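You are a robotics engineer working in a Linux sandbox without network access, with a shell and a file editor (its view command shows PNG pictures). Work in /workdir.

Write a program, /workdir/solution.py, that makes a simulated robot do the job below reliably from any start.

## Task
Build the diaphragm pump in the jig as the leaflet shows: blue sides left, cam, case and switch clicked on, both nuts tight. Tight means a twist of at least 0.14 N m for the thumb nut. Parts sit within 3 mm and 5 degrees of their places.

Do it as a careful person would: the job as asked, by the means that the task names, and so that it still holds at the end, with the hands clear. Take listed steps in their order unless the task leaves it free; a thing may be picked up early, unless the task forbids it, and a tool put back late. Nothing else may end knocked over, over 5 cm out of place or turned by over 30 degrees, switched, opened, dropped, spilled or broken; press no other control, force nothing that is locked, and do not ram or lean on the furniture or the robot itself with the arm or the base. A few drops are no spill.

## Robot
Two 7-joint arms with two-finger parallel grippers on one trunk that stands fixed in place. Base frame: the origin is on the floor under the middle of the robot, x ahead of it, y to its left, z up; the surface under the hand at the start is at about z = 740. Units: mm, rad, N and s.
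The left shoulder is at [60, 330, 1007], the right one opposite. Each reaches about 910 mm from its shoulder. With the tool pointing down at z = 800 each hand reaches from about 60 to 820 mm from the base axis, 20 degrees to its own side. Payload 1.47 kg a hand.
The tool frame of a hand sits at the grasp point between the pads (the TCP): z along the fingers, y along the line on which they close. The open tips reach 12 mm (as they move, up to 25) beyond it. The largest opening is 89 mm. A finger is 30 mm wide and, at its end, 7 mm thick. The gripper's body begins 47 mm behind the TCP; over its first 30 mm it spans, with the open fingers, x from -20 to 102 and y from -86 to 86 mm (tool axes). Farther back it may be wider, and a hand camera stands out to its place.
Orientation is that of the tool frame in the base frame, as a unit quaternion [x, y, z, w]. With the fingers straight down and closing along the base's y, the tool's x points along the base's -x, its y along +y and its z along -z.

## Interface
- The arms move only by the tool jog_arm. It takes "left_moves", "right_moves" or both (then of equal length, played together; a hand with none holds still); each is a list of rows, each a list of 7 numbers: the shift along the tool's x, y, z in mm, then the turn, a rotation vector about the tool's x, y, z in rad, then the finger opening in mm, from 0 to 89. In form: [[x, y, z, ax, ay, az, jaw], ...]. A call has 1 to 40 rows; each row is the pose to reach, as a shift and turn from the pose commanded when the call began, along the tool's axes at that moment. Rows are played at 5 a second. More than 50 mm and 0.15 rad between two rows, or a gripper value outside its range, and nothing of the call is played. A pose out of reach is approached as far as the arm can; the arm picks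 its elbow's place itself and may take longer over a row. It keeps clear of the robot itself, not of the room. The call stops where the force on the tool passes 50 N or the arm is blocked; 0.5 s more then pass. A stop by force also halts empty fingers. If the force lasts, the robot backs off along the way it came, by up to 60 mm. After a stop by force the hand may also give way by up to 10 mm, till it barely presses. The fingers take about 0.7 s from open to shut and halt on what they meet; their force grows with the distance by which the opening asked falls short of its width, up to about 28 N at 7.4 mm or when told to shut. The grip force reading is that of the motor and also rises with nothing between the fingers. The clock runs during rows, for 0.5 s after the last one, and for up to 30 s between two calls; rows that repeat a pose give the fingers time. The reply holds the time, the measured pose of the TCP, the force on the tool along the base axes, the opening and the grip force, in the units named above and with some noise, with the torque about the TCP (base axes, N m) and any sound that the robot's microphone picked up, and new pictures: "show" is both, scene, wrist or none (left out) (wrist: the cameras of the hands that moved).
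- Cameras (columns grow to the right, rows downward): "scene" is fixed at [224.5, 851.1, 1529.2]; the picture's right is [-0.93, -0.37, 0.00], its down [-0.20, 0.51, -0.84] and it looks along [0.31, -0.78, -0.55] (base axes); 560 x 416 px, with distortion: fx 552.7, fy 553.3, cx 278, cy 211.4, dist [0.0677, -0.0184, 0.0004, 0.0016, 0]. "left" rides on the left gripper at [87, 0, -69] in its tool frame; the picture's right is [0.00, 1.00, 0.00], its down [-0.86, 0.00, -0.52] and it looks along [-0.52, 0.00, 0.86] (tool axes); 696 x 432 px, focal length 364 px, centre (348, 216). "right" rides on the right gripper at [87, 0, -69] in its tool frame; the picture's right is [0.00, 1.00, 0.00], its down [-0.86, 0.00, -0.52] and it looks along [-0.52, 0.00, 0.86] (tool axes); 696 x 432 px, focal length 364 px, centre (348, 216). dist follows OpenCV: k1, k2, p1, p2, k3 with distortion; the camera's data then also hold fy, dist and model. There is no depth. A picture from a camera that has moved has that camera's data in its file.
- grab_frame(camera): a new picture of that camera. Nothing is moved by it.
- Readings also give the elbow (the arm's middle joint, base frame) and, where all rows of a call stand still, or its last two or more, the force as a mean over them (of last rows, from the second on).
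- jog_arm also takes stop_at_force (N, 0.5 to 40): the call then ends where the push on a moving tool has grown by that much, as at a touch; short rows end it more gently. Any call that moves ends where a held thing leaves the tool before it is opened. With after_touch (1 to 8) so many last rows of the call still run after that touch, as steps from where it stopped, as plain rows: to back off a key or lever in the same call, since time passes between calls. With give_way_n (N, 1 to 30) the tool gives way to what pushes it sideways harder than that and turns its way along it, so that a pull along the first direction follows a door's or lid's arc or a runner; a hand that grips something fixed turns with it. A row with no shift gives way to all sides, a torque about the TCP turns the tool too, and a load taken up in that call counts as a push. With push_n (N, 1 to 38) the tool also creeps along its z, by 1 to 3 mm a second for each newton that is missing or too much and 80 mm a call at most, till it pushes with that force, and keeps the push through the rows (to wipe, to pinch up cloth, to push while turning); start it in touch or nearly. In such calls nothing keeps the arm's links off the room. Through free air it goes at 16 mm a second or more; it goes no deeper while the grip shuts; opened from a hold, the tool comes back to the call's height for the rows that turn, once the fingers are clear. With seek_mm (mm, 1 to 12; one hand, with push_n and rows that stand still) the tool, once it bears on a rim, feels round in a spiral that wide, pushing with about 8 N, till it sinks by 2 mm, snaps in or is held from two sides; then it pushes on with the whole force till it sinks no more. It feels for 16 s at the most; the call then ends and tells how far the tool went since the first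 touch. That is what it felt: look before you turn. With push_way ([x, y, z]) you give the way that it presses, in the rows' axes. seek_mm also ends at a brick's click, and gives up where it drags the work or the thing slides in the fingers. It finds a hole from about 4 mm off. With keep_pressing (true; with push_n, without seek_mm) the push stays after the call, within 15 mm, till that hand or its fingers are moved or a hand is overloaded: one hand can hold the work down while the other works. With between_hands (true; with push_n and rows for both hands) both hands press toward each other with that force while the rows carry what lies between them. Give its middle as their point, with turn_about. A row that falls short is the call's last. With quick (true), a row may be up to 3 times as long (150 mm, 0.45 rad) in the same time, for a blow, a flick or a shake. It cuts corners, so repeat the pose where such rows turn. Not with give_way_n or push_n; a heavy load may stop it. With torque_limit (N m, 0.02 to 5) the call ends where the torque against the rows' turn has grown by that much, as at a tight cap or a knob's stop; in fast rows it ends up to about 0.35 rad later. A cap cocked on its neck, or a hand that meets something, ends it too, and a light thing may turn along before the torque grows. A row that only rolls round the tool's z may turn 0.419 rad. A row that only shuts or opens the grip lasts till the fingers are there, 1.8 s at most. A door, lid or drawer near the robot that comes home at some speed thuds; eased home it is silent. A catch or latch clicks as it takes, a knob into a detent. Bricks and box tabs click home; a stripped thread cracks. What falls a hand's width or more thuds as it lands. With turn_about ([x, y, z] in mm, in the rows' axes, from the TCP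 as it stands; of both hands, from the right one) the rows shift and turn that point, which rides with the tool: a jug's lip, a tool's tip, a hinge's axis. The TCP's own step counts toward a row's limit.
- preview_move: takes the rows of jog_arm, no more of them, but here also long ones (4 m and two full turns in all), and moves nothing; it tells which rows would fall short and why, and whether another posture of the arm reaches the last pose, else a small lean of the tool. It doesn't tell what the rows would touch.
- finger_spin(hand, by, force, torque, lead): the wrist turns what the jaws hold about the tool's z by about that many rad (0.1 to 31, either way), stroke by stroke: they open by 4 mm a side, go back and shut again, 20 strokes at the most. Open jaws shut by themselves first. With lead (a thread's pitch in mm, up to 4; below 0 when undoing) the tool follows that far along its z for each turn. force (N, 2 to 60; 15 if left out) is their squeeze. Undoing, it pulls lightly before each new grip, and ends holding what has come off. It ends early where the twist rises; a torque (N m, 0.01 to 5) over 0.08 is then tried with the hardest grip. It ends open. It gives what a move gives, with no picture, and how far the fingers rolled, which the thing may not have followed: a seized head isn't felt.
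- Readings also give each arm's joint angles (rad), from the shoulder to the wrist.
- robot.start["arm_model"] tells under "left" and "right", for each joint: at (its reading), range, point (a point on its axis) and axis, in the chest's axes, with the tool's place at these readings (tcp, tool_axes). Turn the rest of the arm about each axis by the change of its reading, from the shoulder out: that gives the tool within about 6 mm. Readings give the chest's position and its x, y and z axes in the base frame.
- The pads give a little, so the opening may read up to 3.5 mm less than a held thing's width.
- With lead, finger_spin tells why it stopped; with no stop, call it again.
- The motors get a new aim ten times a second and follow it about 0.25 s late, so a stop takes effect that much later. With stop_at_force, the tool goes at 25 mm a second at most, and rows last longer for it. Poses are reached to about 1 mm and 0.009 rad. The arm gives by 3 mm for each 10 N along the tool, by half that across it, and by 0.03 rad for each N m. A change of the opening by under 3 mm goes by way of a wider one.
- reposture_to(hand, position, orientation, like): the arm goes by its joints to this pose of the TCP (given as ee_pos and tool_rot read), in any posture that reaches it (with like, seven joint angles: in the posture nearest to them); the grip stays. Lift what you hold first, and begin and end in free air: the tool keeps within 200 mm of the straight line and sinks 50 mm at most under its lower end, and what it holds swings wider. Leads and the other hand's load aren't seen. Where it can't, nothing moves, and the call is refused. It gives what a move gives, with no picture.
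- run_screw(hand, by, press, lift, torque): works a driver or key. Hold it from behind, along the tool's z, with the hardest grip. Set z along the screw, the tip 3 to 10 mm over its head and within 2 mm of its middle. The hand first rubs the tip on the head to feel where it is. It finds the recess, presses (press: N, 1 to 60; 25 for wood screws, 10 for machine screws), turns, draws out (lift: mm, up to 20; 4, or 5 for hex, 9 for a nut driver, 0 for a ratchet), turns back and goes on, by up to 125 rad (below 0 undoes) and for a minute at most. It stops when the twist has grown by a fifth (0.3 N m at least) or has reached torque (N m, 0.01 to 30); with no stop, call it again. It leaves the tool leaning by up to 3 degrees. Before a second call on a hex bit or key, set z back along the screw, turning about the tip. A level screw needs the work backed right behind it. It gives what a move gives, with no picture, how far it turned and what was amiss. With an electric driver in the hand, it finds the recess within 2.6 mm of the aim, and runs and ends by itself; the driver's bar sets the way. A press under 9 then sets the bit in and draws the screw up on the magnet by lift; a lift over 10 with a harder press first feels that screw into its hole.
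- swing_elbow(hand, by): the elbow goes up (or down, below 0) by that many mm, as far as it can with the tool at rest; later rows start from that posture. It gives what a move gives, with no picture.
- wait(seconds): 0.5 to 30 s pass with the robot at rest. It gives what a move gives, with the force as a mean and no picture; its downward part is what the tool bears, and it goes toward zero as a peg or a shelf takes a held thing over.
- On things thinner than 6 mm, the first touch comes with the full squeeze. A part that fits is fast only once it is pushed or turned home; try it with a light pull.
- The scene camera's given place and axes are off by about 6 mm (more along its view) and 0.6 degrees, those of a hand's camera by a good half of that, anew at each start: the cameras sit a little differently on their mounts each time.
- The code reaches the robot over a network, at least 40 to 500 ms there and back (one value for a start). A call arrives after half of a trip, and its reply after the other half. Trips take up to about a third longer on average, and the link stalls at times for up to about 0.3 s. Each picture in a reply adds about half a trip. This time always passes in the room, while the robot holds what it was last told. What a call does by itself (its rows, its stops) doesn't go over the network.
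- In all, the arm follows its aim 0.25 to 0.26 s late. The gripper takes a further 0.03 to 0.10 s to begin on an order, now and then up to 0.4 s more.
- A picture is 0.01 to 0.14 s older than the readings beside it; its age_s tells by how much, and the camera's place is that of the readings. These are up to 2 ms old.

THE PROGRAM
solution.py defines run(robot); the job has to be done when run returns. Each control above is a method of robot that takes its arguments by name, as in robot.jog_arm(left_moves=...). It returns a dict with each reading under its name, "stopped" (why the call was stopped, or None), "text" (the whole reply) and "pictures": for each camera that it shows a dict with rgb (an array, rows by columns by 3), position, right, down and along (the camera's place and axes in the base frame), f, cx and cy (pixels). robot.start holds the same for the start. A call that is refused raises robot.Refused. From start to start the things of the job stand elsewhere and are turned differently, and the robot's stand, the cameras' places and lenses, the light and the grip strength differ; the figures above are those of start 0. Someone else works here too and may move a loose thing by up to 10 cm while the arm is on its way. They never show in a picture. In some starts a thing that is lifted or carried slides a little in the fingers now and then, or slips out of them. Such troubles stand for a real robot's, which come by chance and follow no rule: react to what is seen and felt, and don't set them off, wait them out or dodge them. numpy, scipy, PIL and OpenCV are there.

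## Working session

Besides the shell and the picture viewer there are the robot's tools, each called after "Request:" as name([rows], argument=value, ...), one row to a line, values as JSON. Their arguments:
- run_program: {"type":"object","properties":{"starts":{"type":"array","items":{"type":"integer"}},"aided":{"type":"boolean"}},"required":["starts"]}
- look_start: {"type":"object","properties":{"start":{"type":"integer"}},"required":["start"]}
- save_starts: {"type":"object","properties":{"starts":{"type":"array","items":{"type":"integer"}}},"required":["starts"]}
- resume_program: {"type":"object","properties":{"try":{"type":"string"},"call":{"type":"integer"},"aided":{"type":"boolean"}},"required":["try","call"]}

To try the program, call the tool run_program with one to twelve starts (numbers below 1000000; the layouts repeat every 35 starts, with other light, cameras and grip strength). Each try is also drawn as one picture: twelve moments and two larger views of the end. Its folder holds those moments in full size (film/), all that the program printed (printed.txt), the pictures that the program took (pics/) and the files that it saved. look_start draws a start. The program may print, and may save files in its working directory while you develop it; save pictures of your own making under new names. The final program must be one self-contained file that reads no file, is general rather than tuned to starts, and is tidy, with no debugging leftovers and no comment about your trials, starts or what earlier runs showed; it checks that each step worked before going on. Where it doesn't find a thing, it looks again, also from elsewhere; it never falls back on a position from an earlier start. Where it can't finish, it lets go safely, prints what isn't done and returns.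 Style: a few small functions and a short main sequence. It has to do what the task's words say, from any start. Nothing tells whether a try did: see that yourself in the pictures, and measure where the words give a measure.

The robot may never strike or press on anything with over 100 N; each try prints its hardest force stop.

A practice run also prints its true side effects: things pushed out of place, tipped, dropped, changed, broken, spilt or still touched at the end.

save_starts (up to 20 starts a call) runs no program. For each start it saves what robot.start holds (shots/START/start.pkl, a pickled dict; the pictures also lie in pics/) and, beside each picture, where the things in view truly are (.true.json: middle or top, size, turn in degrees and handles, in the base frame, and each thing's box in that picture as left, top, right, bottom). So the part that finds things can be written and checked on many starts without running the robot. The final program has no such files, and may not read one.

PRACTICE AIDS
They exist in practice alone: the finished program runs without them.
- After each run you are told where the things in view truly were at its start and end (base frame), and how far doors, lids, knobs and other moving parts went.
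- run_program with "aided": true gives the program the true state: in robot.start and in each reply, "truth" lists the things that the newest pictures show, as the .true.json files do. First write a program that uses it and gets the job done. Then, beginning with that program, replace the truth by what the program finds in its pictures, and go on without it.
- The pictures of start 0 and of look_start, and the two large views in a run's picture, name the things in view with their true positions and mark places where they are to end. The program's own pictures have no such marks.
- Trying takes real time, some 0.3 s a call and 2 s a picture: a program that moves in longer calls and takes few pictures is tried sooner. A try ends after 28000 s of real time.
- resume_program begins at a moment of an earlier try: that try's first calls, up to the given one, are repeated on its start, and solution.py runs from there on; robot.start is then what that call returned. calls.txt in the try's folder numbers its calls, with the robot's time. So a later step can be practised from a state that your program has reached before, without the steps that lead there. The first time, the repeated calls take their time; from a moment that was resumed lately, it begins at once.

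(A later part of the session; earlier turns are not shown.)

View /tmp/m.png

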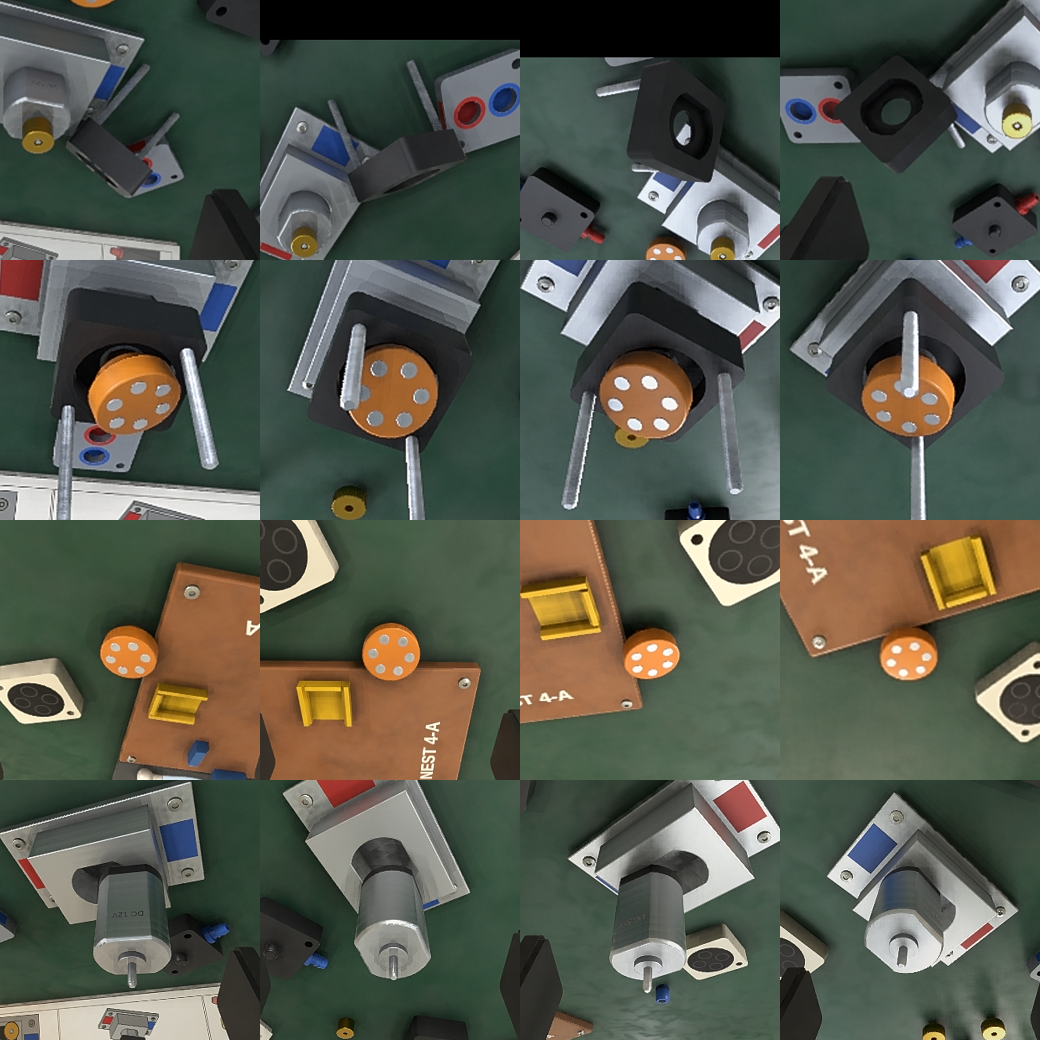

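```bash
cd /workdir && wc -l src/* && cat dev/b.sh && cat src/e_plan.py
```

```text
  329 src/a_model.py
  271 src/b_see.py
  186 src/c_hand.py
  193 src/d_bench.py
  130 src/e_plan.py
  355 src/f_work.py
 1464 total
#!/bin/sh
cd /workdir; cat src/a_model.py src/b_see.py src/c_hand.py src/d_bench.py src/e_plan.py src/f_work.py dev/harness.py dev/hook.py "$@" > solution.py; python -m py_compile solution.py


# ---------------------------------------------------------------- planning

SPARE = 13                                      # how much wider than a part the fingers come down
MOST_LEAN = 1.1                                 # the most that the hand can lean close to the table
LEANS = (0, 0.15, -0.15, 0.3, -0.3, 0.45, -0.45, 0.6, -0.6)


@dataclass
class Hold:
    """A hand's hold on a part."""
    hand: Hand
    step: Step
    width: float
    tool: np.ndarray                # the tool's pose in the part's frame
    place: np.ndarray               # the part's pose on the table
    cost: float
    goal: np.ndarray = None         # where it is to be set down, if not in its seat
    view: View = None               # the picture taken when the fingers had shut


def effort(hand, gauge, width, tool):
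    """What it costs to bring the open fingers to a pose; infinite if the arm or the room falls short."""
    strain = hand.strain(tool)
    room = gauge(apply(tool, gripper_points(width + SPARE, width))) if strain < np.inf else 0
    return strain + 0.2 * (8 - room) ** 2 if room > 1 else np.inf


def best_first(holds):
    return sorted((hold for hold in holds if hold.cost < np.inf), key=lambda hold: hold.cost)


def seating_holds(hands, gauge, step, place, seat):
    """The holds with which a part can go from its place right to its seat."""
    holds = []
    for hand, grip in product(hands, step.grips):
        tool = grip.tool()
        seating = hand.strain(raised(seat, step.entry + 5) @ tool)
        if seating < np.inf:
            holds += [Hold(hand, step, grip.width, tool, place @ turn, seating + effort(hand, gauge, grip.width, place @ turn @ tool))
                      for turn in step.kind.turns]
    return best_first(holds)


def carrying_holds(hands, gauge, step, place):
    """All holds with which a part can be taken from its place, with a leaning hand if need be."""
    holds = []
    for hand, grip, lean in product(hands, step.kind.grips, LEANS):
        tool = grip.tool(lean)
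        holds += [Hold(hand, step, grip.width, tool, place @ turn, effort(hand, gauge, grip.width, place @ turn @ tool))
                  for turn in step.kind.turns]
    return best_first(holds)


def plan_moving(hands, bench, step):
    """A hold on a standing part and a roomy place to set it down at, from where it is easily seated; or None."""
    gauge, place, seat = bench.gauge(step), bench.loose[step], bench.pump @ step.seat
    for hold, spot in product(carrying_holds(hands, gauge, step, place)[:3], bench.free_spots(step)[:25]):
        turn = hold.hand.heading(spot[:2, 3]) - hold.hand.heading(place[:2, 3])
        for extra in (0, 0.5, -0.5, 1, -1, 1.6, -1.6, 2.3, -2.3, 3.1):
            goal = spot @ pose(yaw=yaw_of(hold.place) + turn + extra)
            if effort(hold.hand, gauge, hold.width, goal @ hold.tool) < 5:
                onward = seating_holds(hands, gauge, step, goal, seat)
                if onward and onward[0].cost < 4.5:
                    return replace(hold, goal=goal)
    return None


def plan_seating(hands, bench, step):
    """The hold to take a standing part to its seat with, or first to a better place; or None."""
    direct = seating_holds(hands, bench.gauge(step), step, bench.loose[step], bench.pump @ step.seat)[:1]
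    moving = None if direct and direct[0].cost < 5 else plan_moving(hands, bench, step)
    return direct[0] if direct and (moving is None or direct[0].cost < moving.cost + 4) else moving


def plan_reseating(hands, bench, step):
    """The hold on a part that has dropped into its seat."""
    place = bench.loose[step]
    hand, grip = min(product(hands, step.grips), key=lambda pair: pair[0].strain(place @ pair[1].tool()))
    return Hold(hand, step, grip.width, grip.tool(), place, 0)


def grounded(kind, place):
    """A part's pose, moved so that it rests on the origin."""
    _, across, up = apply(place, kind.points).T
    return pose(-apply(place, kind.middle)[0], -(across.min() + across.max()) / 2, -up.min()) @ place


def righting_turns(kind, lying, lean):
    """(angle, cost) of turns about y that stand a part up, or lay it on its side if it is upside down, or leave it."""
    fallen = (np.arctan2(-lying[0, 2], lying[2, 2]) + 2.6) % TURN - 2.6
    wanted, steady = (fallen, 0.6 * kind.tipping) if fallen < 2.6 else (fallen - QUARTER, 0.12)
    turn = min(wanted, lean + MOST_LEAN)
    useful = abs(lying[1, 2]) < 0.3 < wanted < turn + steady
    return [(0, 25), (turn, 2 * ((wanted - turn) / steady) ** 2)][:1 + useful]


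def righting_holds(hands, gauge, step, place):
    """Holds on a fallen part, with the fingers closing level. Their goals are for a wrist on the origin's +x side."""
    kind, holds, ahead = step.kind, [], place[:3, 2] if tilt_of(place) > 0.3 else place[:3, 0]
    axis = np.linspace((0, 0, kind.waist), (0, 0, kind.height), 10)
    for quarter, lean in product(range(4), (0, 0.1, 0.2, 0.3, 0.45, 0.6)):
        lying = grounded(kind, pose(yaw=quarter * QUARTER - np.arctan2(ahead[1], ahead[0])) @ place)
        width = round(np.ptp(apply(lying, kind.points)[:, 1]))
        for turn, cost in righting_turns(kind, lying, lean) if width + SPARE < 89 else ():
            turned, tip = grounded(kind, twist([0, 0, 0, 0, turn, 0]) @ lying), tip_reach(width)
            for low, aside in product(np.linspace(1.5, apply(lying, kind.middle)[2], 5)[:-1], range(-14, 15, 1 if turn else 4)):
                tool = inv(lying) @ Grip(0, width, low, aside).tool(lean)
                along, _, deep = apply(inv(tool), axis).T
                depths = np.minimum(15 - np.abs(along), tip - deep).clip(0, 5)
                bite = (depths.mean() + depths.max()) / 2
                drop = max(0, 1.5 - apply(turned @ tool, spots(tip, (-15, 0), (15, 0)))[:, 2].min())
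                if bite > 2 and drop < 7:
                    holds += [Hold(hand, step, width, tool, place, goal=raised(turned, drop),
                                   cost=cost + 0.8 * drop + 20 / bite + effort(hand, gauge, width, place @ tool)) for hand in hands]
    return best_first(holds)


def plan_righting(hands, bench, step):
    """A hold on a fallen part and the pose to set it down in; or None."""
    gauge, free = bench.gauge(step), bench.free_spots(step)
    holds = righting_holds(hands, gauge, step, bench.loose[step])
    for hold in sorted({hold.hand: hold for hold in holds[::-1]}.values(), key=lambda hold: hold.cost):
        goals = [spot @ pose(yaw=hold.hand.heading(spot[:2, 3]) + hold.hand.sign * roll) @ hold.goal
                 for spot, roll in product(free, (3.65, 3.4))]
        costs = [effort(hold.hand, gauge, hold.width, goal @ hold.tool) + 0.005 * rank for rank, goal in enumerate(goals)]
        if min(costs, default=np.inf) < np.inf:
            return replace(hold, goal=goals[np.argmin(costs)])
    return None
```

```bash
cd /workdir && cat src/f_work.py
```

```text
# ---------------------------------------------------------------- the work

HOVER = 70
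NUT_TORQUE = 0.17                               # N m; a nut counts as tight from 0.14 on
SURVEY = ((440, 220, 0.15, -0.3), (660, 220, 0.15, -0.2), (700, 220, 3.1, 0.5), (680, 30, 2.8, 0.5),
          (570, 40, 2.8, 0.4), (690, 40, 0.15, -0.1), (470, 40, 0.15, -0.3))     # x, y, roll and lean of each look
ROUND_THE_JIG = ((250, 0.2, 0), (180, 0.2, 0.3), (180, 0.9, 0), (190, 1.8, -0.2), (230, 1.8, 0.2), (180, 3, 0))
ROUND_A_PART = ((0.2, 0.25), (1.6, 0), (3.0, -0.25), (4.4, 0))
FEELING = np.r_[np.zeros((1, 3)), ring(1, 0, count=6), ring(2, 0, count=10), ring(3, 0, count=12)]     # where a seat is felt for


class Fitter:
    """The two hands at the bench."""

    def __init__(self, robot):
        self.bench, self.sounds, self.flaws = Bench(), set(), []
        self.hands = [Hand(robot, side, self.sounds) for side in ("left", "right")]
        self.busy = self.hold = None                    # the hand that is not at rest, and what it holds

    def nearest(self, point):
        return min(self.hands, key=lambda hand: norm(hand.shoulder - point))

    def go(self, hand, goal, opening=None, load=25.0):
        """Takes a hand to the goal, with its load clear of all things and the other hand at rest."""
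        if self.busy not in (None, hand):
            self.busy.travel(self.busy.rest)
        self.busy = hand
        if hand.twisted and self.hold is None:
            hand.unfold()
        top = TABLE + 90 if self.bench.jig is None else self.bench.top_between(hand.aim, goal)
        hand.travel(goal, top + load + 12, opening)

    def look_at(self, hand, target, distance, roll, lean=0.0):
        lowest = TABLE + 100 if self.bench.jig is None else self.bench.top_between(pose(*target), pose(*target)) + 35
        while hand.facing(target, distance, roll, lean)[2, 3] < lowest:
            distance += 5
        self.go(hand, hand.facing(target, distance, roll, lean), 89)
        return hand.look()

    def sweep(self, turn=0.0):
        """Pictures of the whole table, one after the other, each with its hand."""
        for hand, (x, y, roll, lean) in product(self.hands, SURVEY):
            yield hand, self.look_at(hand, np.array([x, y * hand.sign, TABLE]), 320, roll + turn, lean)

    def survey(self):
        """Finds the jig, sets the cameras right by it, maps the table and finds the parts."""
        for turn in (0, 1.2):
            seen = list(self.sweep(turn))
            places = grid(np.arange(400, 800, 3), np.arange(-300, 300, 3))
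            finds = [find for _, view in seen for find in detect(view, JIG, places)]
            score, guess = max(finds, key=itemgetter(0), default=(0, None))
            if score > 0.4:
                break
        else:
            raise Stuck("the jig was not found")
        first = self.calibrate(self.hands[1], guess)
        both = first + self.calibrate(self.hands[0], flat(first))
        self.bench.jig = self.bench.pump = flat(both / 2)
        for hand, view in seen:
            view.mount = hand.mount
        self.bench.chart([view for _, view in seen])
        self.bench.update([view for _, view in seen])
        self.bench.standing = {step for step, place in self.bench.loose.items() if place is not None}

    def calibrate(self, hand, guess):
        """Finds from pictures of the jig how the hand's camera sits, and returns the jig's pose."""
        for turn in (0, 0.4, 0.8):
            views = [self.look_at(hand, guess[:3, 3] + (0, 0, 25), distance, roll + turn, lean) for distance, roll, lean in ROUND_THE_JIG]
            jig, mount, met = best_fit(views, JIG.edges, guess, [4, 4, 1, 0.003, 0.003, 0.1], [4, 4, 4, 0.008, 0.008, 0.008],
                                       reaches=(12, 8, 6, 4, 3, 2, 1.5))
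            trace_("calibrate", hand.side, untwist(jig), untwist(inv(hand.given_mount) @ mount) * (1, 1, 1, 1e3, 1e3, 1e3), met)
            if met > 0.33:
                hand.mount = mount
                return jig
        raise Stuck(f"the {hand.side} camera did not get a clear sight of the jig")

    def examine(self, step, guess):
        """Looks at a spot from all sides; tells whether the part is there."""
        target, gauge, views = apply(guess, step.kind.middle), self.bench.gauge(step), []
        hand = self.nearest(target)
        for roll, lean in ROUND_A_PART:
            for distance in 2 * step.kind.radius + np.arange(140, 300, 10):
                if gauge(apply(raised(hand.facing(target, distance, roll, lean), -20), gripper_points(89, 89))) == 8:
                    break
            views.append(self.look_at(hand, target, distance, roll, lean))
        self.bench.update(views)
        place, standing = self.bench.study(step, views, guess)
        if place is not None and place[:3, 2] @ guess[:3, 2] < -0.5:
            if step.kind is CAM or step.kind is HEAD and tilt_of(place) > 1:     # its two ends are easily mistaken
                place, standing = place @ step.kind.over, False
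        self.bench.put(step, place, standing)
        return place is not None

    def search(self, step):
        """Finds out where and how a part lies: where it was last seen, below the busy hand, or anywhere on the table."""
        bench, below, seat = self.bench, np.r_[self.busy.tool[:2, 3], TABLE], self.bench.pump @ step.seat

        def nearby(turn):
            hand = self.nearest(below)
            for roll, lean in ((3, 0.3), (0.8, -0.2)):
                yield hand, self.look_at(hand, below, 280, roll + turn, lean)

        if bench.loose[step] is not None and self.examine(step, bench.loose[step]):
            return
        if apart(pose(*below), seat) < JIG.radius and self.examine(step, seat):
            return
        for looks in (nearby(0), nearby(1.2), self.sweep(), self.sweep(1.2)):
            views = [view for _, view in looks]
            bench.update(views)
            glimpsed = [] if bench.loose[step] is None else [bench.loose[step]]
            if any(self.examine(step, guess) for guess in glimpsed + bench.blots(step, views)):
                return
        raise Stuck(f"the {step.kind.name} was not found")

    def locate(self, hold):
        """Makes sure from above that a part still stands at its place, and notes exactly where."""
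        step, kind, view = hold.step, hold.step.kind, hold.hand.look()
        self.bench.update([view])
        views = self.bench.masked([view])
        starts, found = [hold.place], self.bench.find(step, views, hold.place, 8)
        if found is not None:
            starts.append(min((found @ turn for turn in kind.turns), key=lambda turned: abs(yaw_of(inv(hold.place) @ turned))))
        fits = [fit(views, kind.edges, start, doubt(kind, 2, 0.1, 0.001), reaches=(6, 4, 3, 2, 1.5)) for start in starts]
        place, _, met = max(fits, key=itemgetter(2))
        trace_("hover", untwist(inv(hold.place) @ place), [round(float(f[2]), 2) for f in fits])
        if met < 0.33 or abs(yaw_of(inv(hold.place) @ place)) > 0.15:
            self.bench.standing.discard(step)
            raise Trouble(f"the {kind.name} has been moved")
        hold.place = flat(place)
        self.bench.put(step, hold.place, standing=True)

    def take(self, hold):
        """Shuts the fingers on a part and, if it is upright, notes how it lies in them."""
        hand, kind, standing = hold.hand, hold.step.kind, hold.step in self.bench.standing
        trace_("plan", kind.name, hand.side, untwist(hold.place)[[0, 1, 5]], "roll", hand.roll(hold.place @ hold.tool), "lean", tilt_of(hold.place @ hold.tool), "cost", hold.cost, "goal", hold.goal is not None and (hold.goal[:3, 3], hold.goal[2, 2].round(2)))
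        wider = not standing and effort(hand, self.bench.gauge(hold.step), hold.width + 10, hold.place @ hold.tool) < np.inf
        self.go(hand, hand.within_reach(raised(hold.place @ hold.tool, HOVER)), hold.width + SPARE + 10 * wider)
        if standing:
            self.locate(hold)
            self.sounds.clear()
        tool = hold.place @ hold.tool
        self.bench.standing.discard(hold.step)
        if hand.lower(raised(tool, kind.height), 6) or hand.lower(tool, 6):
            hand.snags.append(tool)
            raise Trouble(f"the fingers met something on the way to the {kind.name}")
        hand.settle(tool, 0.8)
        hand.set_opening(hold.width - 12)
        gripped = hand.holds(hold.width)
        if gripped and (standing or hold.goal is None):
            hold.view = hand.look()
            place, _, met = best_fit([hold.view], kind.edges, hold.place, doubt(kind, 1, 0.2, 0.005), reaches=(5, 3, 2, 1.5))
            trace_("taken", untwist(inv(hold.place) @ place), met, hand.width)
            gripped, hold.tool = met > 0.22, inv(place) @ hold.view.tool
        if not gripped:
            self.let_go(hold)
            raise Trouble(f"the fingers missed the {kind.name}")
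        self.bench.put(hold.step, None)
        self.hold = hold

    def check_grip(self, hold, rows_allowed):
        """Checks that the part has not slid in the fingers."""
        kind = hold.step.kind
        rows, alike = slide(hold.view, hold.hand.look(), apply(hold.view.tool @ inv(hold.tool), kind.outline))
        trace_("carried", rows, alike, hold.hand.width)
        if not hold.hand.holds(hold.width) or abs(rows) > rows_allowed or alike < 0.3:
            raise Trouble(f"the {kind.name} slid in the fingers")

    def let_go(self, hold):
        """Takes the load off, opens the fingers and lifts them clear."""
        hand, self.hold = hold.hand, None
        hand.aim = raised(hand.tool, np.clip(0.3 * hand.reply[hand.side + "_force"][2], 0, 6))
        hand.set_opening(max(hand.width, hold.width) + SPARE if hand.holds() else hold.width + SPARE)
        hand.rise(HOVER)

    def set_down(self, hold, place):
        """Carries the part to a place on the table and lets go of it once it touches."""
        hand, tool = hold.hand, place @ hold.tool
        self.go(hand, raised(tool, 20), load=tool[2, 3] - TABLE + 5 if hold.view else 110)
        hand.lower(raised(tool, -2), 3)
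        held = hand.holds()
        self.let_go(hold)
        self.bench.put(hold.step, place if held else None, standing=held and place is hold.goal and hold.view is not None)

    def make_safe(self):
        """After a mishap: puts back what is left in the fingers, or else lifts them clear."""
        hand, hold = self.busy, self.hold
        if hold is not None and hand.holds():
            self.set_down(hold, hold.place)
        elif hand.tool[2, 3] < TABLE + 2 * HOVER:
            hand.rise(TABLE + 2 * HOVER - hand.tool[2, 3])
        self.hold = None

    def make_room(self, step):
        """Moves away the nearest loose part that keeps the fingers from this one."""
        gaps = {other: apart(self.bench.loose[other], self.bench.loose[step]) - other.kind.radius - step.kind.radius
                for other in self.bench.standing - {step}}
        for other in sorted(gaps, key=gaps.get):
            hold = plan_moving(self.hands, self.bench, other) if gaps[other] < 60 else None
            if hold is not None:
                self.take(hold)
                self.set_down(hold, hold.goal)
                return
        self.bench.dead_ends.append((step, self.bench.loose[step]))
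        self.bench.put(step, None)
        raise Trouble(f"there is no room to take hold of the {step.kind.name}")

    def insert(self, hold):
        """Carries the part to its seat and lowers it in, feeling for the way where it catches, and clicks it on."""
        hand, step, seat = hold.hand, hold.step, self.bench.pump @ hold.step.seat

        def gap():
            if not hand.holds(hold.width):
                raise Trouble(f"the {step.kind.name} slipped out of the fingers")
            trace_("gap", untwist(inv(seat) @ hand.tool @ inv(hold.tool)), self.sounds)
            return (hand.tool @ inv(hold.tool))[2, 3] - seat[2, 3]

        self.go(hand, raised(seat, step.entry + 5) @ hold.tool, load=hold.tool[2, 3])
        self.check_grip(hold, 2)
        height = step.entry + 3
        for shift in FEELING:
            aim = seat @ pose(*shift)
            hand.settle(raised(aim, height) @ hold.tool)
            hand.lower(raised(aim, -1) @ hold.tool, 4)
            if gap() > step.proud:
                hand.play([hand.aim] * 4, push_n=7)
            if gap() < step.proud or "snap" in self.sounds:
                break
            height = gap() + 2
            hand.play([raised(hand.tool, 3.5)] * 2)
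            self.check_grip(hold, 5)
        else:
            raise Trouble(f"the {step.kind.name} does not go into its seat")
        for force in (8, 13, 18) if step.clicks else ():
            if "snap" not in self.sounds:
                hand.play([hand.aim] * 5, push_n=force)
                gap()
        if step.clicks and "snap" not in self.sounds:
            if step.kind is CAM:
                hold.place, hold.tool = hold.place @ CAM.over, CAM.over @ hold.tool
            raise Trouble(f"the {step.kind.name} did not click on")

    def spin(self, hold):
        """Spins a nut down its stud, with the finger tips just over the head's boss."""
        hand, seat, self.hold = hold.hand, self.bench.pump @ hold.step.seat, None
        for lead in (0.8, 0.1, 0.1, 0.1, 0.1):
            hand.note(hand.robot.finger_spin(hand=hand.side, by=13, lead=lead, force=25, torque=NUT_TORQUE))
            hand.aim, why = hand.tool, hand.reply["stopped"] or ""
            hand.set_opening(hold.width + 10)
            if "twist" in why:
                return
            if "nothing" in why:
                raise Trouble("the thumb nut came off its stud")
            hand.settle(hand.upright((*seat[:2, 3], seat[2, 3] + 8.5 + tip_reach(hold.width)), hand.roll(hand.tool)))

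    def wring(self, hold, limit):
        """Gives a nut a slow turn with a deep grip beside the boss; tells whether it withstood this twist."""
        hand, seat = hold.hand, self.bench.pump @ hold.step.seat
        strokes = [[seat @ grip.tool() @ pose(yaw=angle) for angle in np.arange(-0.4, 0.41, 0.04)]
                   for grip in both_ways([-QUARTER / 2], hold.width, 3.5)]
        stroke = min(strokes, key=lambda stroke: hand.strain(stroke[0]) + hand.strain(stroke[-1]))
        hand.travel(raised(stroke[0], 12))
        hand.lower(stroke[0], 5)
        hand.set_opening(0)
        gripped = hand.holds(hold.width)
        stopped = gripped and hand.play(stroke, torque_limit=limit)
        hand.set_opening(hold.width + 10)
        trace_("stroke", limit, untwist(inv(stroke[0]) @ hand.tool), stopped)
        if not gripped:
            raise Trouble("the thumb nut came off its stud")
        return "torque" in (stopped or "")

    def tighten(self, hold):
        """Runs a nut down, makes sure that it is tight and gives it a little more."""
        self.spin(hold)
        if not any(self.wring(hold, NUT_TORQUE) for _ in range(30)):
            self.flaws.append("a thumb nut was not felt to be tight")
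        for _ in range(3):
            self.wring(hold, 1.5 * NUT_TORQUE)

    def inspect(self, step, hand, turn):
        """Tells from two pictures whether the part sits in its seat, and notes how the pump stands now."""
        seat, roll = self.bench.pump @ step.seat, hand.roll(hand.tool)
        height = max(self.bench.top_between(seat, seat) + 30, seat[2, 3] + step.kind.height + 65)
        views = []
        for roll in roll + np.sign(2 - roll) * np.array([turn, turn + 1.4]):
            self.go(hand, hand.within_reach(hand.upright((*seat[:2, 3], height), roll)), 89)
            views.append(hand.look())
        if self.bench.seated(step, views) is None:
            return False
        for top in [built for built in self.bench.built if built.kind in (CASE, HOLDER, VALVE_PLATE, HEAD)][-1:]:
            seen, _, met = fit(views, top.kind.edges, self.bench.pump @ top.seat, doubt(top.kind, 1.5, 1.5, 0.02))
            trace_("pump", untwist(inv(self.bench.pump @ top.seat) @ seen) * (1, 1, 1, 1e2, 1e2, 1e2), met)
            if met > 0.33:
                self.bench.pump = flat(seen)
        return True

    def mount(self, hold):
        """Seats and fastens the part in the fingers. A click, a tight thread or a long way in proves its seat; else the pictures must."""
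        step, bench = hold.step, self.bench
        if "snap" not in self.sounds:
            self.insert(hold)
        if step.kind is NUT:
            self.tighten(hold)
        self.let_go(hold)
        del bench.loose[step]
        bench.built.append(step)
        seen = any(self.inspect(step, hold.hand, turn) for turn in (0, 0.5))
        if not (seen or step.clicks or step.kind is NUT or step.entry > 20):
            bench.put(bench.built.pop(), None)
            raise Trouble(f"the {step.kind.name} does not sit right")

    def advance(self, step):
        """Brings a part one move nearer to its seat: stands it up, gives it room, shifts it, or mounts it."""
        bench = self.bench
        if step not in bench.standing:
            self.search(step)
        plan = plan_seating if step in bench.standing else plan_reseating if bench.in_seat(step, bench.loose[step]) else plan_righting
        hold = plan(self.hands, bench, step)
        if hold is None:
            self.make_room(step)
        else:
            self.take(hold)
            self.mount(hold) if hold.goal is None else self.set_down(hold, hold.goal)

    def fit_on(self, step):
        """Does one step of the leaflet, with more tries where something goes wrong."""
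        for _ in range(16):
            try:
                self.make_safe()
                self.advance(step)
            except (Trouble, self.busy.robot.Refused) as trouble:
                print(f"Mishap: {trouble}.")
            if step in self.bench.built:
                return
        raise Stuck(f"the {step.kind.name} could not be fitted")


def run(robot):
    fitter = Fitter(robot)
    try:
        for hand in fitter.hands:
            hand.unfold()
        fitter.survey()
        for step in STEPS:
            fitter.fit_on(step)
    except (Trouble, Stuck, robot.Refused) as reason:
        missing = [step.kind.name for step in STEPS if step not in fitter.bench.built]
        fitter.flaws.append(f"{reason}; not fitted: {', '.join(missing)}")
    if fitter.busy is not None:
        with suppress(Trouble, robot.Refused):
            fitter.make_safe()
            fitter.busy.travel(fitter.busy.rest, opening=89)
    print(f"Not done: {'; '.join(fitter.flaws)}." if fitter.flaws else "The pump is built.")
```

```bash
cd /workdir && cat src/a_model.py
```

```text
"""Builds the diaphragm pump in its jig, as the leaflet shows. Units: mm, rad, N.

A pose is a 4 x 4 matrix. A part's frame sits in the middle of its underside; in the built
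pump all frames are parallel to the jig's, whose y axis points to the blue side.
"""
import re
from contextlib import suppress
from copy import copy
from dataclasses import dataclass, field, replace
from functools import cache, cached_property
from itertools import pairwise, product
from operator import itemgetter

import cv2
import numpy as np
from numpy.linalg import inv, norm, solve
from scipy.spatial.transform import Rotation

TABLE = 740.0
TURN = 2 * np.pi
QUARTER = TURN / 4
FLIP = np.diag([-1.0, 1.0, -1.0, 1.0])          # turns an upright frame into a tool that points down


class Trouble(Exception):
    """A step did not work out, but may be tried again."""


class Stuck(Exception):
    """The job can't be finished."""


# ---------------------------------------------------------------- geometry

def pose(x=0.0, y=0.0, z=0.0, yaw=0.0):
    return twist([x, y, z, 0, 0, yaw])


def twist(step):
    """The pose given by a shift and a rotation vector."""
    matrix = np.eye(4)
    matrix[:3, :3] = cv2.Rodrigues(np.array(step[3:], float))[0]
    matrix[:3, 3] = step[:3]
    return matrix


def untwist(matrix):
    return np.r_[matrix[:3, 3], Rotation.from_matrix(matrix[:3, :3]).as_rotvec()]


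def apply(matrix, points):
    points = np.asarray(points)
    return (points.reshape(-1, 3) @ matrix[:3, :3].T + matrix[:3, 3]).reshape(points.shape)


def yaw_of(matrix):
    return np.arctan2(-matrix[0, 1], matrix[1, 1])


def tilt_of(matrix):
    return np.arccos(min(1.0, abs(matrix[2, 2])))


def apart(one, other):
    """The level distance between two poses."""
    return norm(one[:2, 3] - other[:2, 3])


def flat(matrix):
    """The nearest pose that stands upright on the table."""
    return pose(*matrix[:2, 3], TABLE, yaw_of(matrix))


def raised(matrix, by):
    return pose(z=by) @ matrix


def grid(*axes):
    return np.stack(np.meshgrid(*axes, indexing="ij"), -1).reshape(-1, len(axes))


def ring(radius, z, centre=(0, 0), count=24):
    angles = (np.arange(count) + 0.5) * TURN / count
    return np.c_[centre[0] + radius * np.cos(angles), centre[1] + radius * np.sin(angles), np.full(count, z)]


def oblong(half_x, half_y, z, corner=0.5, count=64):
    """The outline of a rectangle with round corners."""
    rays = ring(1, 0, count=count)[:, :2]
    half = np.array([half_x, half_y])
    points = rays / np.abs(rays / half).max(1, keepdims=True)
    core = np.clip(points, corner - half, half - corner)
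    return np.c_[core + corner * (points - core) / norm(points - core, axis=1, keepdims=True), np.full(count, z)]


def flatted(radius, half, z, count=48):
    """The outline of a disc with two flats that face along x."""
    points = ring(radius, z, count=count)
    points[:, :2] *= np.minimum(1, half / np.abs(points[:, :1]))
    return points


def edges(*loops):
    """Pairs of a point and the direction of the outline there, without the sharp corners."""
    pairs = []
    for loop in loops:
        ahead, behind = np.roll(loop, -1, 0) - loop, loop - np.roll(loop, 1, 0)
        ahead, behind = (v / norm(v, axis=1, keepdims=True) for v in (ahead, behind))
        pairs.append(np.stack([loop, ahead + behind], 1)[(ahead * behind).sum(1) > 0.84])
    return np.concatenate(pairs)


def turned(colour, *profile, centre=(0, 0)):
    """The bands (colour, loop, next loop) of a round body; its profile (radius, z) runs out, up and in."""
    return [(colour, ring(*one, centre), ring(*other, centre)) for one, other in pairwise(profile)]


def block(colour, top, low=0.0):
    """The bands of an upright block with this top rim."""
    bottom, middle = top * (1, 1, 0) + (0, 0, low), top.mean(0) * (1, 1, 0)
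    loops = (bottom * (0, 0, 1) + middle, bottom, top, top * (0, 0, 1) + middle)
    return [(colour, one, other) for one, other in pairwise(loops)]


def tip_reach(opening):
    """How far the finger tips stand beyond the TCP."""
    return np.sqrt(55 ** 2 - (opening / 2 - 9) ** 2) - 29.7


def spots(z, *places):
    return np.array([(x, y, z) for x, y in places], float)


# ---------------------------------------------------------------- the parts

STUDS = ((-19, 19), (19, -19))
BLUE_POCKET, RED_POCKET = (0, 11), (0, -11)
FREE_CORNERS = ((19, 19), (-19, -19))


@dataclass(frozen=True)
class Grip:
    """A way to hold a part: the fingers close along its y axis turned by the angle."""
    angle: float
    width: float
    low: float                      # height of the finger tips over the part's underside
    aside: float = 0.0              # shift of the fingers along their own breadth

    def tool(self, lean=0.0):
        """The tool's pose in the part's frame; a lean tips it over the fingers' lower corner."""
        corner = -15 * np.sign(lean)
        tipped = twist([corner + np.clip(30 * lean, -10, 10), 0, 0, 0, -lean, 0]) @ pose(-corner, 0, tip_reach(self.width))
        return pose(yaw=self.angle) @ pose(self.aside, 0, self.low) @ tipped @ FLIP


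def both_ways(angles, width, low, aside=0.0):
    """Each grip with the camera on the one side and on the other."""
    return [Grip(angle + flip, width, low, aside * np.cos(flip)) for angle in angles for flip in (0, np.pi)]


@dataclass(eq=False)
class Kind:
    """What one sort of part looks like, and how it can be carried."""
    name: str
    symmetry: int                   # turns that look alike; 0 for a round part
    outline: np.ndarray             # the rim of its main top face
    waist: float                    # the height at which its widest stretch begins
    bands: list                     # its whole surface; the first band has the main colour
    marks: list                     # (colour, points) on its top; the first set looks alike at any turn
    edges: np.ndarray               # sharp lines, for the exact pose
    grips: list = field(default_factory=list)

    @property
    def height(self):
        return self.outline[0, 2]

    @property
    def colour(self):
        return self.bands[0][0]

    @cached_property
    def points(self):
        return np.concatenate([loop for _, *loops in self.bands for loop in loops])

    @property
    def radius(self):
        return norm(self.points[:, :2], axis=1).max()

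    @property
    def middle(self):
        return np.array([0, 0, (self.waist + self.height) / 2])

    @property
    def over(self):
        """Turns a pose of the part upside down where it is."""
        return raised(FLIP, self.height)

    @property
    def tipping(self):
        """The tilt at which it falls over."""
        reaches = norm(self.points[self.points[:, 2] == 0], axis=1)
        return np.arctan2(reaches[reaches > 1].min(), self.middle[2])

    @property
    def turns(self):
        count = self.symmetry or 32
        return [pose(yaw=TURN * k / count) for k in range(count)]

    @cached_property
    def skin(self):
        """Patches of the surface: their colours, places, and normals times areas. Markings count threefold."""
        patches = []
        for colour, one, other in self.bands:
            rows = int(7 * norm(other - one, axis=1).max() / self.radius) + 1
            for share in (np.arange(rows) + 0.5) / rows:
                loop = one + share * (other - one)
                areas = np.cross(np.roll(loop, -1, 0) - np.roll(loop, 1, 0), other - one) / (2 * rows)
                patches += zip([colour] * len(loop), loop, areas * (1 if colour == self.colour else 3))
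        return [np.array(column) for column in zip(*patches)]


def square(colour, height):
    return block(colour, oblong(26, 26, height, 5, 40))


def plate(name, symmetry, height, bands, marks, lines=(), grips=both_ways((0, QUARTER), 52, 3)):
    outline = oblong(26, 26, height, 5)
    holes = [ring(2.9, height, stud, 14) for stud in STUDS]
    return Kind(name, symmetry, outline, 0, bands, marks, edges(outline, *holes, *lines), grips)


def valve(name, colour):
    bands = (turned(colour, (0, 0), (7, 0), (7, 3.3)) + turned("black", (7, 3.3), (7, 4.7))
             + turned(colour, (7, 4.7), (7, 16), (4, 16)) + turned("black", (4, 16), (0, 16)))
    marks = [("dark", ring(1.8, 16, count=4)), (colour, ring(5.7, 14.5, count=12))]
    return Kind(name, 0, ring(7, 16), 0, bands, marks, edges(ring(4, 16)), [Grip(0, 14, 4)])


def brass(name, radius, height, bore, *hub):
    bands = turned("brass", (0, 0), *hub, (radius, height), (0, height))
    marks = [("brass", ring(bore + 2, height, count=8)), ("brass", ring(radius - 2, height, count=12))]
    lines = edges(ring(radius, height, count=32), ring(bore, height, count=16))
    return Kind(name, 0, ring(radius, height), hub[-1][1], bands, marks, lines, [Grip(0, round(2 * radius), 2.5)])


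JIG = Kind(
    "jig", 1, oblong(36, 58, 6), 0,
    block("light", oblong(36, 58, 6)) + block("light", oblong(30, 34, 30), 6) + block("light", oblong(31, 52, 10), 6)
    + block("blue", oblong(14, 10, 6.1) + (0, 46, 0), 6) + block("red", oblong(14, 10, 6.1) - (0, 46, 0), 6),
    [("light", ring(24, 30, count=12)), ("blue", oblong(10, 4, 6, count=8) + (0, 50, 0)),
     ("red", oblong(10, 4, 6, count=8) - (0, 50, 0)), ("light", oblong(27, 31, 30, count=24))],
    edges(oblong(30.1, 34.1, 30), oblong(36, 57.9, 6), flatted(18.4, 15.4, 30),
          oblong(14, 10, 6, count=40) + (0, 46, 0), oblong(14, 10, 6, count=40) - (0, 46, 0)))
MOTOR = Kind(
    "motor", 2, flatted(18, 15, 50), 0,
    block("light", flatted(18, 15, 50, 32)) + [("black", flatted(18, 15, 2.5, 32), flatted(18, 15, 7.5, 32))]
    + turned("light", (6.5, 50), (6.5, 53), (2, 53), (2, 64)),
    [("light", ring(10, 50, count=8)), ("light", flatted(16, 13, 50, 24))],
    edges(flatted(18, 15, 48.7), flatted(16.8, 13.9, 50), ring(6.4, 50), ring(6.5, 52.9), ring(1.3, 63.6, count=12)),
    both_ways([QUARTER], 30, 30) + both_ways([0], 36, 30))
CAM = brass("cam", 8, 11, 1.9, (8, 0))          # it looks the same upside down, but then it does not click
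CASE = Kind(
    "crank case", 2, oblong(26, 26, 20.3, 5), 0,
    square("dark", 20.3) + [band for stud in STUDS for band in turned("light", (2.5, 20.3), (2.5, 71), centre=stud)],
    [("dark", ring(22, 20, count=12)),
     *(("light", np.array([(*stud, z) for z in (32, 42, 52, 62)])) for stud in STUDS),
     ("dark", oblong(24, 24, 20, 5, 24))],
    edges(oblong(26, 26, 20.3, 5), ring(19.8, 20.3, count=32)), both_ways((0, QUARTER), 52, 9))
WOBBLE = Kind(
    "wobble plate", 0, ring(17, 17), 8,
    turned("orange", (0, 0), (12, 0), (12, 5), (17, 8), (17, 17), (0, 17)) + turned("light", (13, 17), (9, 17)),
    [("orange", ring(4, 17, count=6)), ("orange", ring(15, 17, count=16))],
    edges(ring(17, 16, count=48)), [Grip(0, 34, 7)])
HOLDER = plate(
    "diaphragm holder", 2, 14, square("light", 14) + turned("dark", (20, 14), (0, 14)),
    [("dark", ring(17.5, 14, count=12)), ("light", oblong(23.5, 23.5, 14, 2, 24)),
     ("light", spots(14, *FREE_CORNERS))], [ring(20.2, 14, count=40)])
VALVE_PLATE = plate(
    "valve plate", 1, 12,
    square("light", 12) + turned("blue", (10, 12), (7, 12), centre=BLUE_POCKET) + turned("red", (10, 12), (7, 12), centre=RED_POCKET),
    [("light", ring(23.5, 12, count=12)), ("blue", ring(8.6, 12, BLUE_POCKET, 8)),
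     ("red", ring(8.6, 12, RED_POCKET, 8)), ("light", oblong(23.5, 23.5, 12, 2, 24))],
    [ring(10, 12, pocket) for pocket in (BLUE_POCKET, RED_POCKET)])
BLUE_VALVE = valve("blue inlet valve", "blue")
RED_VALVE = valve("red outlet valve", "red")
HEAD = plate(
    "pump head", 1, 16,
    square("dark", 16) + turned("dark", (5, 16), (5, 23), (0, 23))
    + block("blue", oblong(6, 8.5, 14, count=12) + (0, 34.5, 0), 2) + block("red", oblong(6, 8.5, 14, count=12) - (0, 34.5, 0), 2),
    [("dark", ring(14, 16, count=12)), ("blue", spots(11, (0, 36), (0, 39), (0, 41))),
     ("red", spots(11, (0, -36), (0, -39), (0, -41))), ("dark", oblong(24, 24, 16, 5, 24))],
    grips=both_ways([QUARTER], 52, 3) + both_ways((0, np.pi), 52, 3, 25))
NUT = brass("thumb nut", 10.8, 14, 2.7, (5.5, 0), (5.5, 4), (10.8, 4))
SWITCH = Kind(
    "pressure switch", 0, ring(11, 22), 0,
    turned("green", (0, 0), (11, 0), (11, 22), (7, 27), (3.5, 27)) + turned("light", (3.5, 27), (0, 27)),
    [("light", ring(1.5, 26.5, count=4)), ("green", ring(6.5, 26, count=12))],
    edges(ring(3.5, 26.6)), [Grip(0, 22, 6)])


@dataclass(eq=False)
class Step:
    """One picture of the leaflet: a part, its seat in the jig's frame and the grips that fit there."""
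    kind: Kind
    seat: np.ndarray
    entry: float                    # how far over its seat the part first meets the pump
    grips: list
    clicks: bool = False

    @property
    def proud(self):
        """How far over its seat the part may come to rest before it is fastened."""
        return 6.5 if self.kind is NUT else 3.5 if self.clicks else 1.5


ANY_ANGLE = np.arange(4) * QUARTER / 2
STEPS = [
    Step(MOTOR, pose(z=6), 24, MOTOR.grips[:2]),
    Step(CAM, pose(z=59), 11, both_ways(ANY_ANGLE, 16, 2.5), clicks=True),
    Step(CASE, pose(z=50), 20, CASE.grips, clicks=True),
    Step(WOBBLE, pose(z=64), 7, both_ways([-QUARTER / 2], 34, 9.5)),
    Step(HOLDER, pose(z=70), 51, HOLDER.grips),
    Step(VALVE_PLATE, pose(z=84), 37, VALVE_PLATE.grips),
    Step(BLUE_VALVE, pose(*BLUE_POCKET, 90), 6, both_ways([0.7], 14, 8.8, 11)),
    Step(RED_VALVE, pose(*RED_POCKET, 90), 6, both_ways([0.7], 14, 8.8, -11)),
    Step(HEAD, pose(z=96), 25, HEAD.grips[:2]),
    *(Step(NUT, pose(*stud, 112), 9, both_ways(ANY_ANGLE, 22, 7)) for stud in STUDS),
    Step(SWITCH, pose(z=112), 7, both_ways([-QUARTER / 2], 22, 6), clicks=True),
]
```

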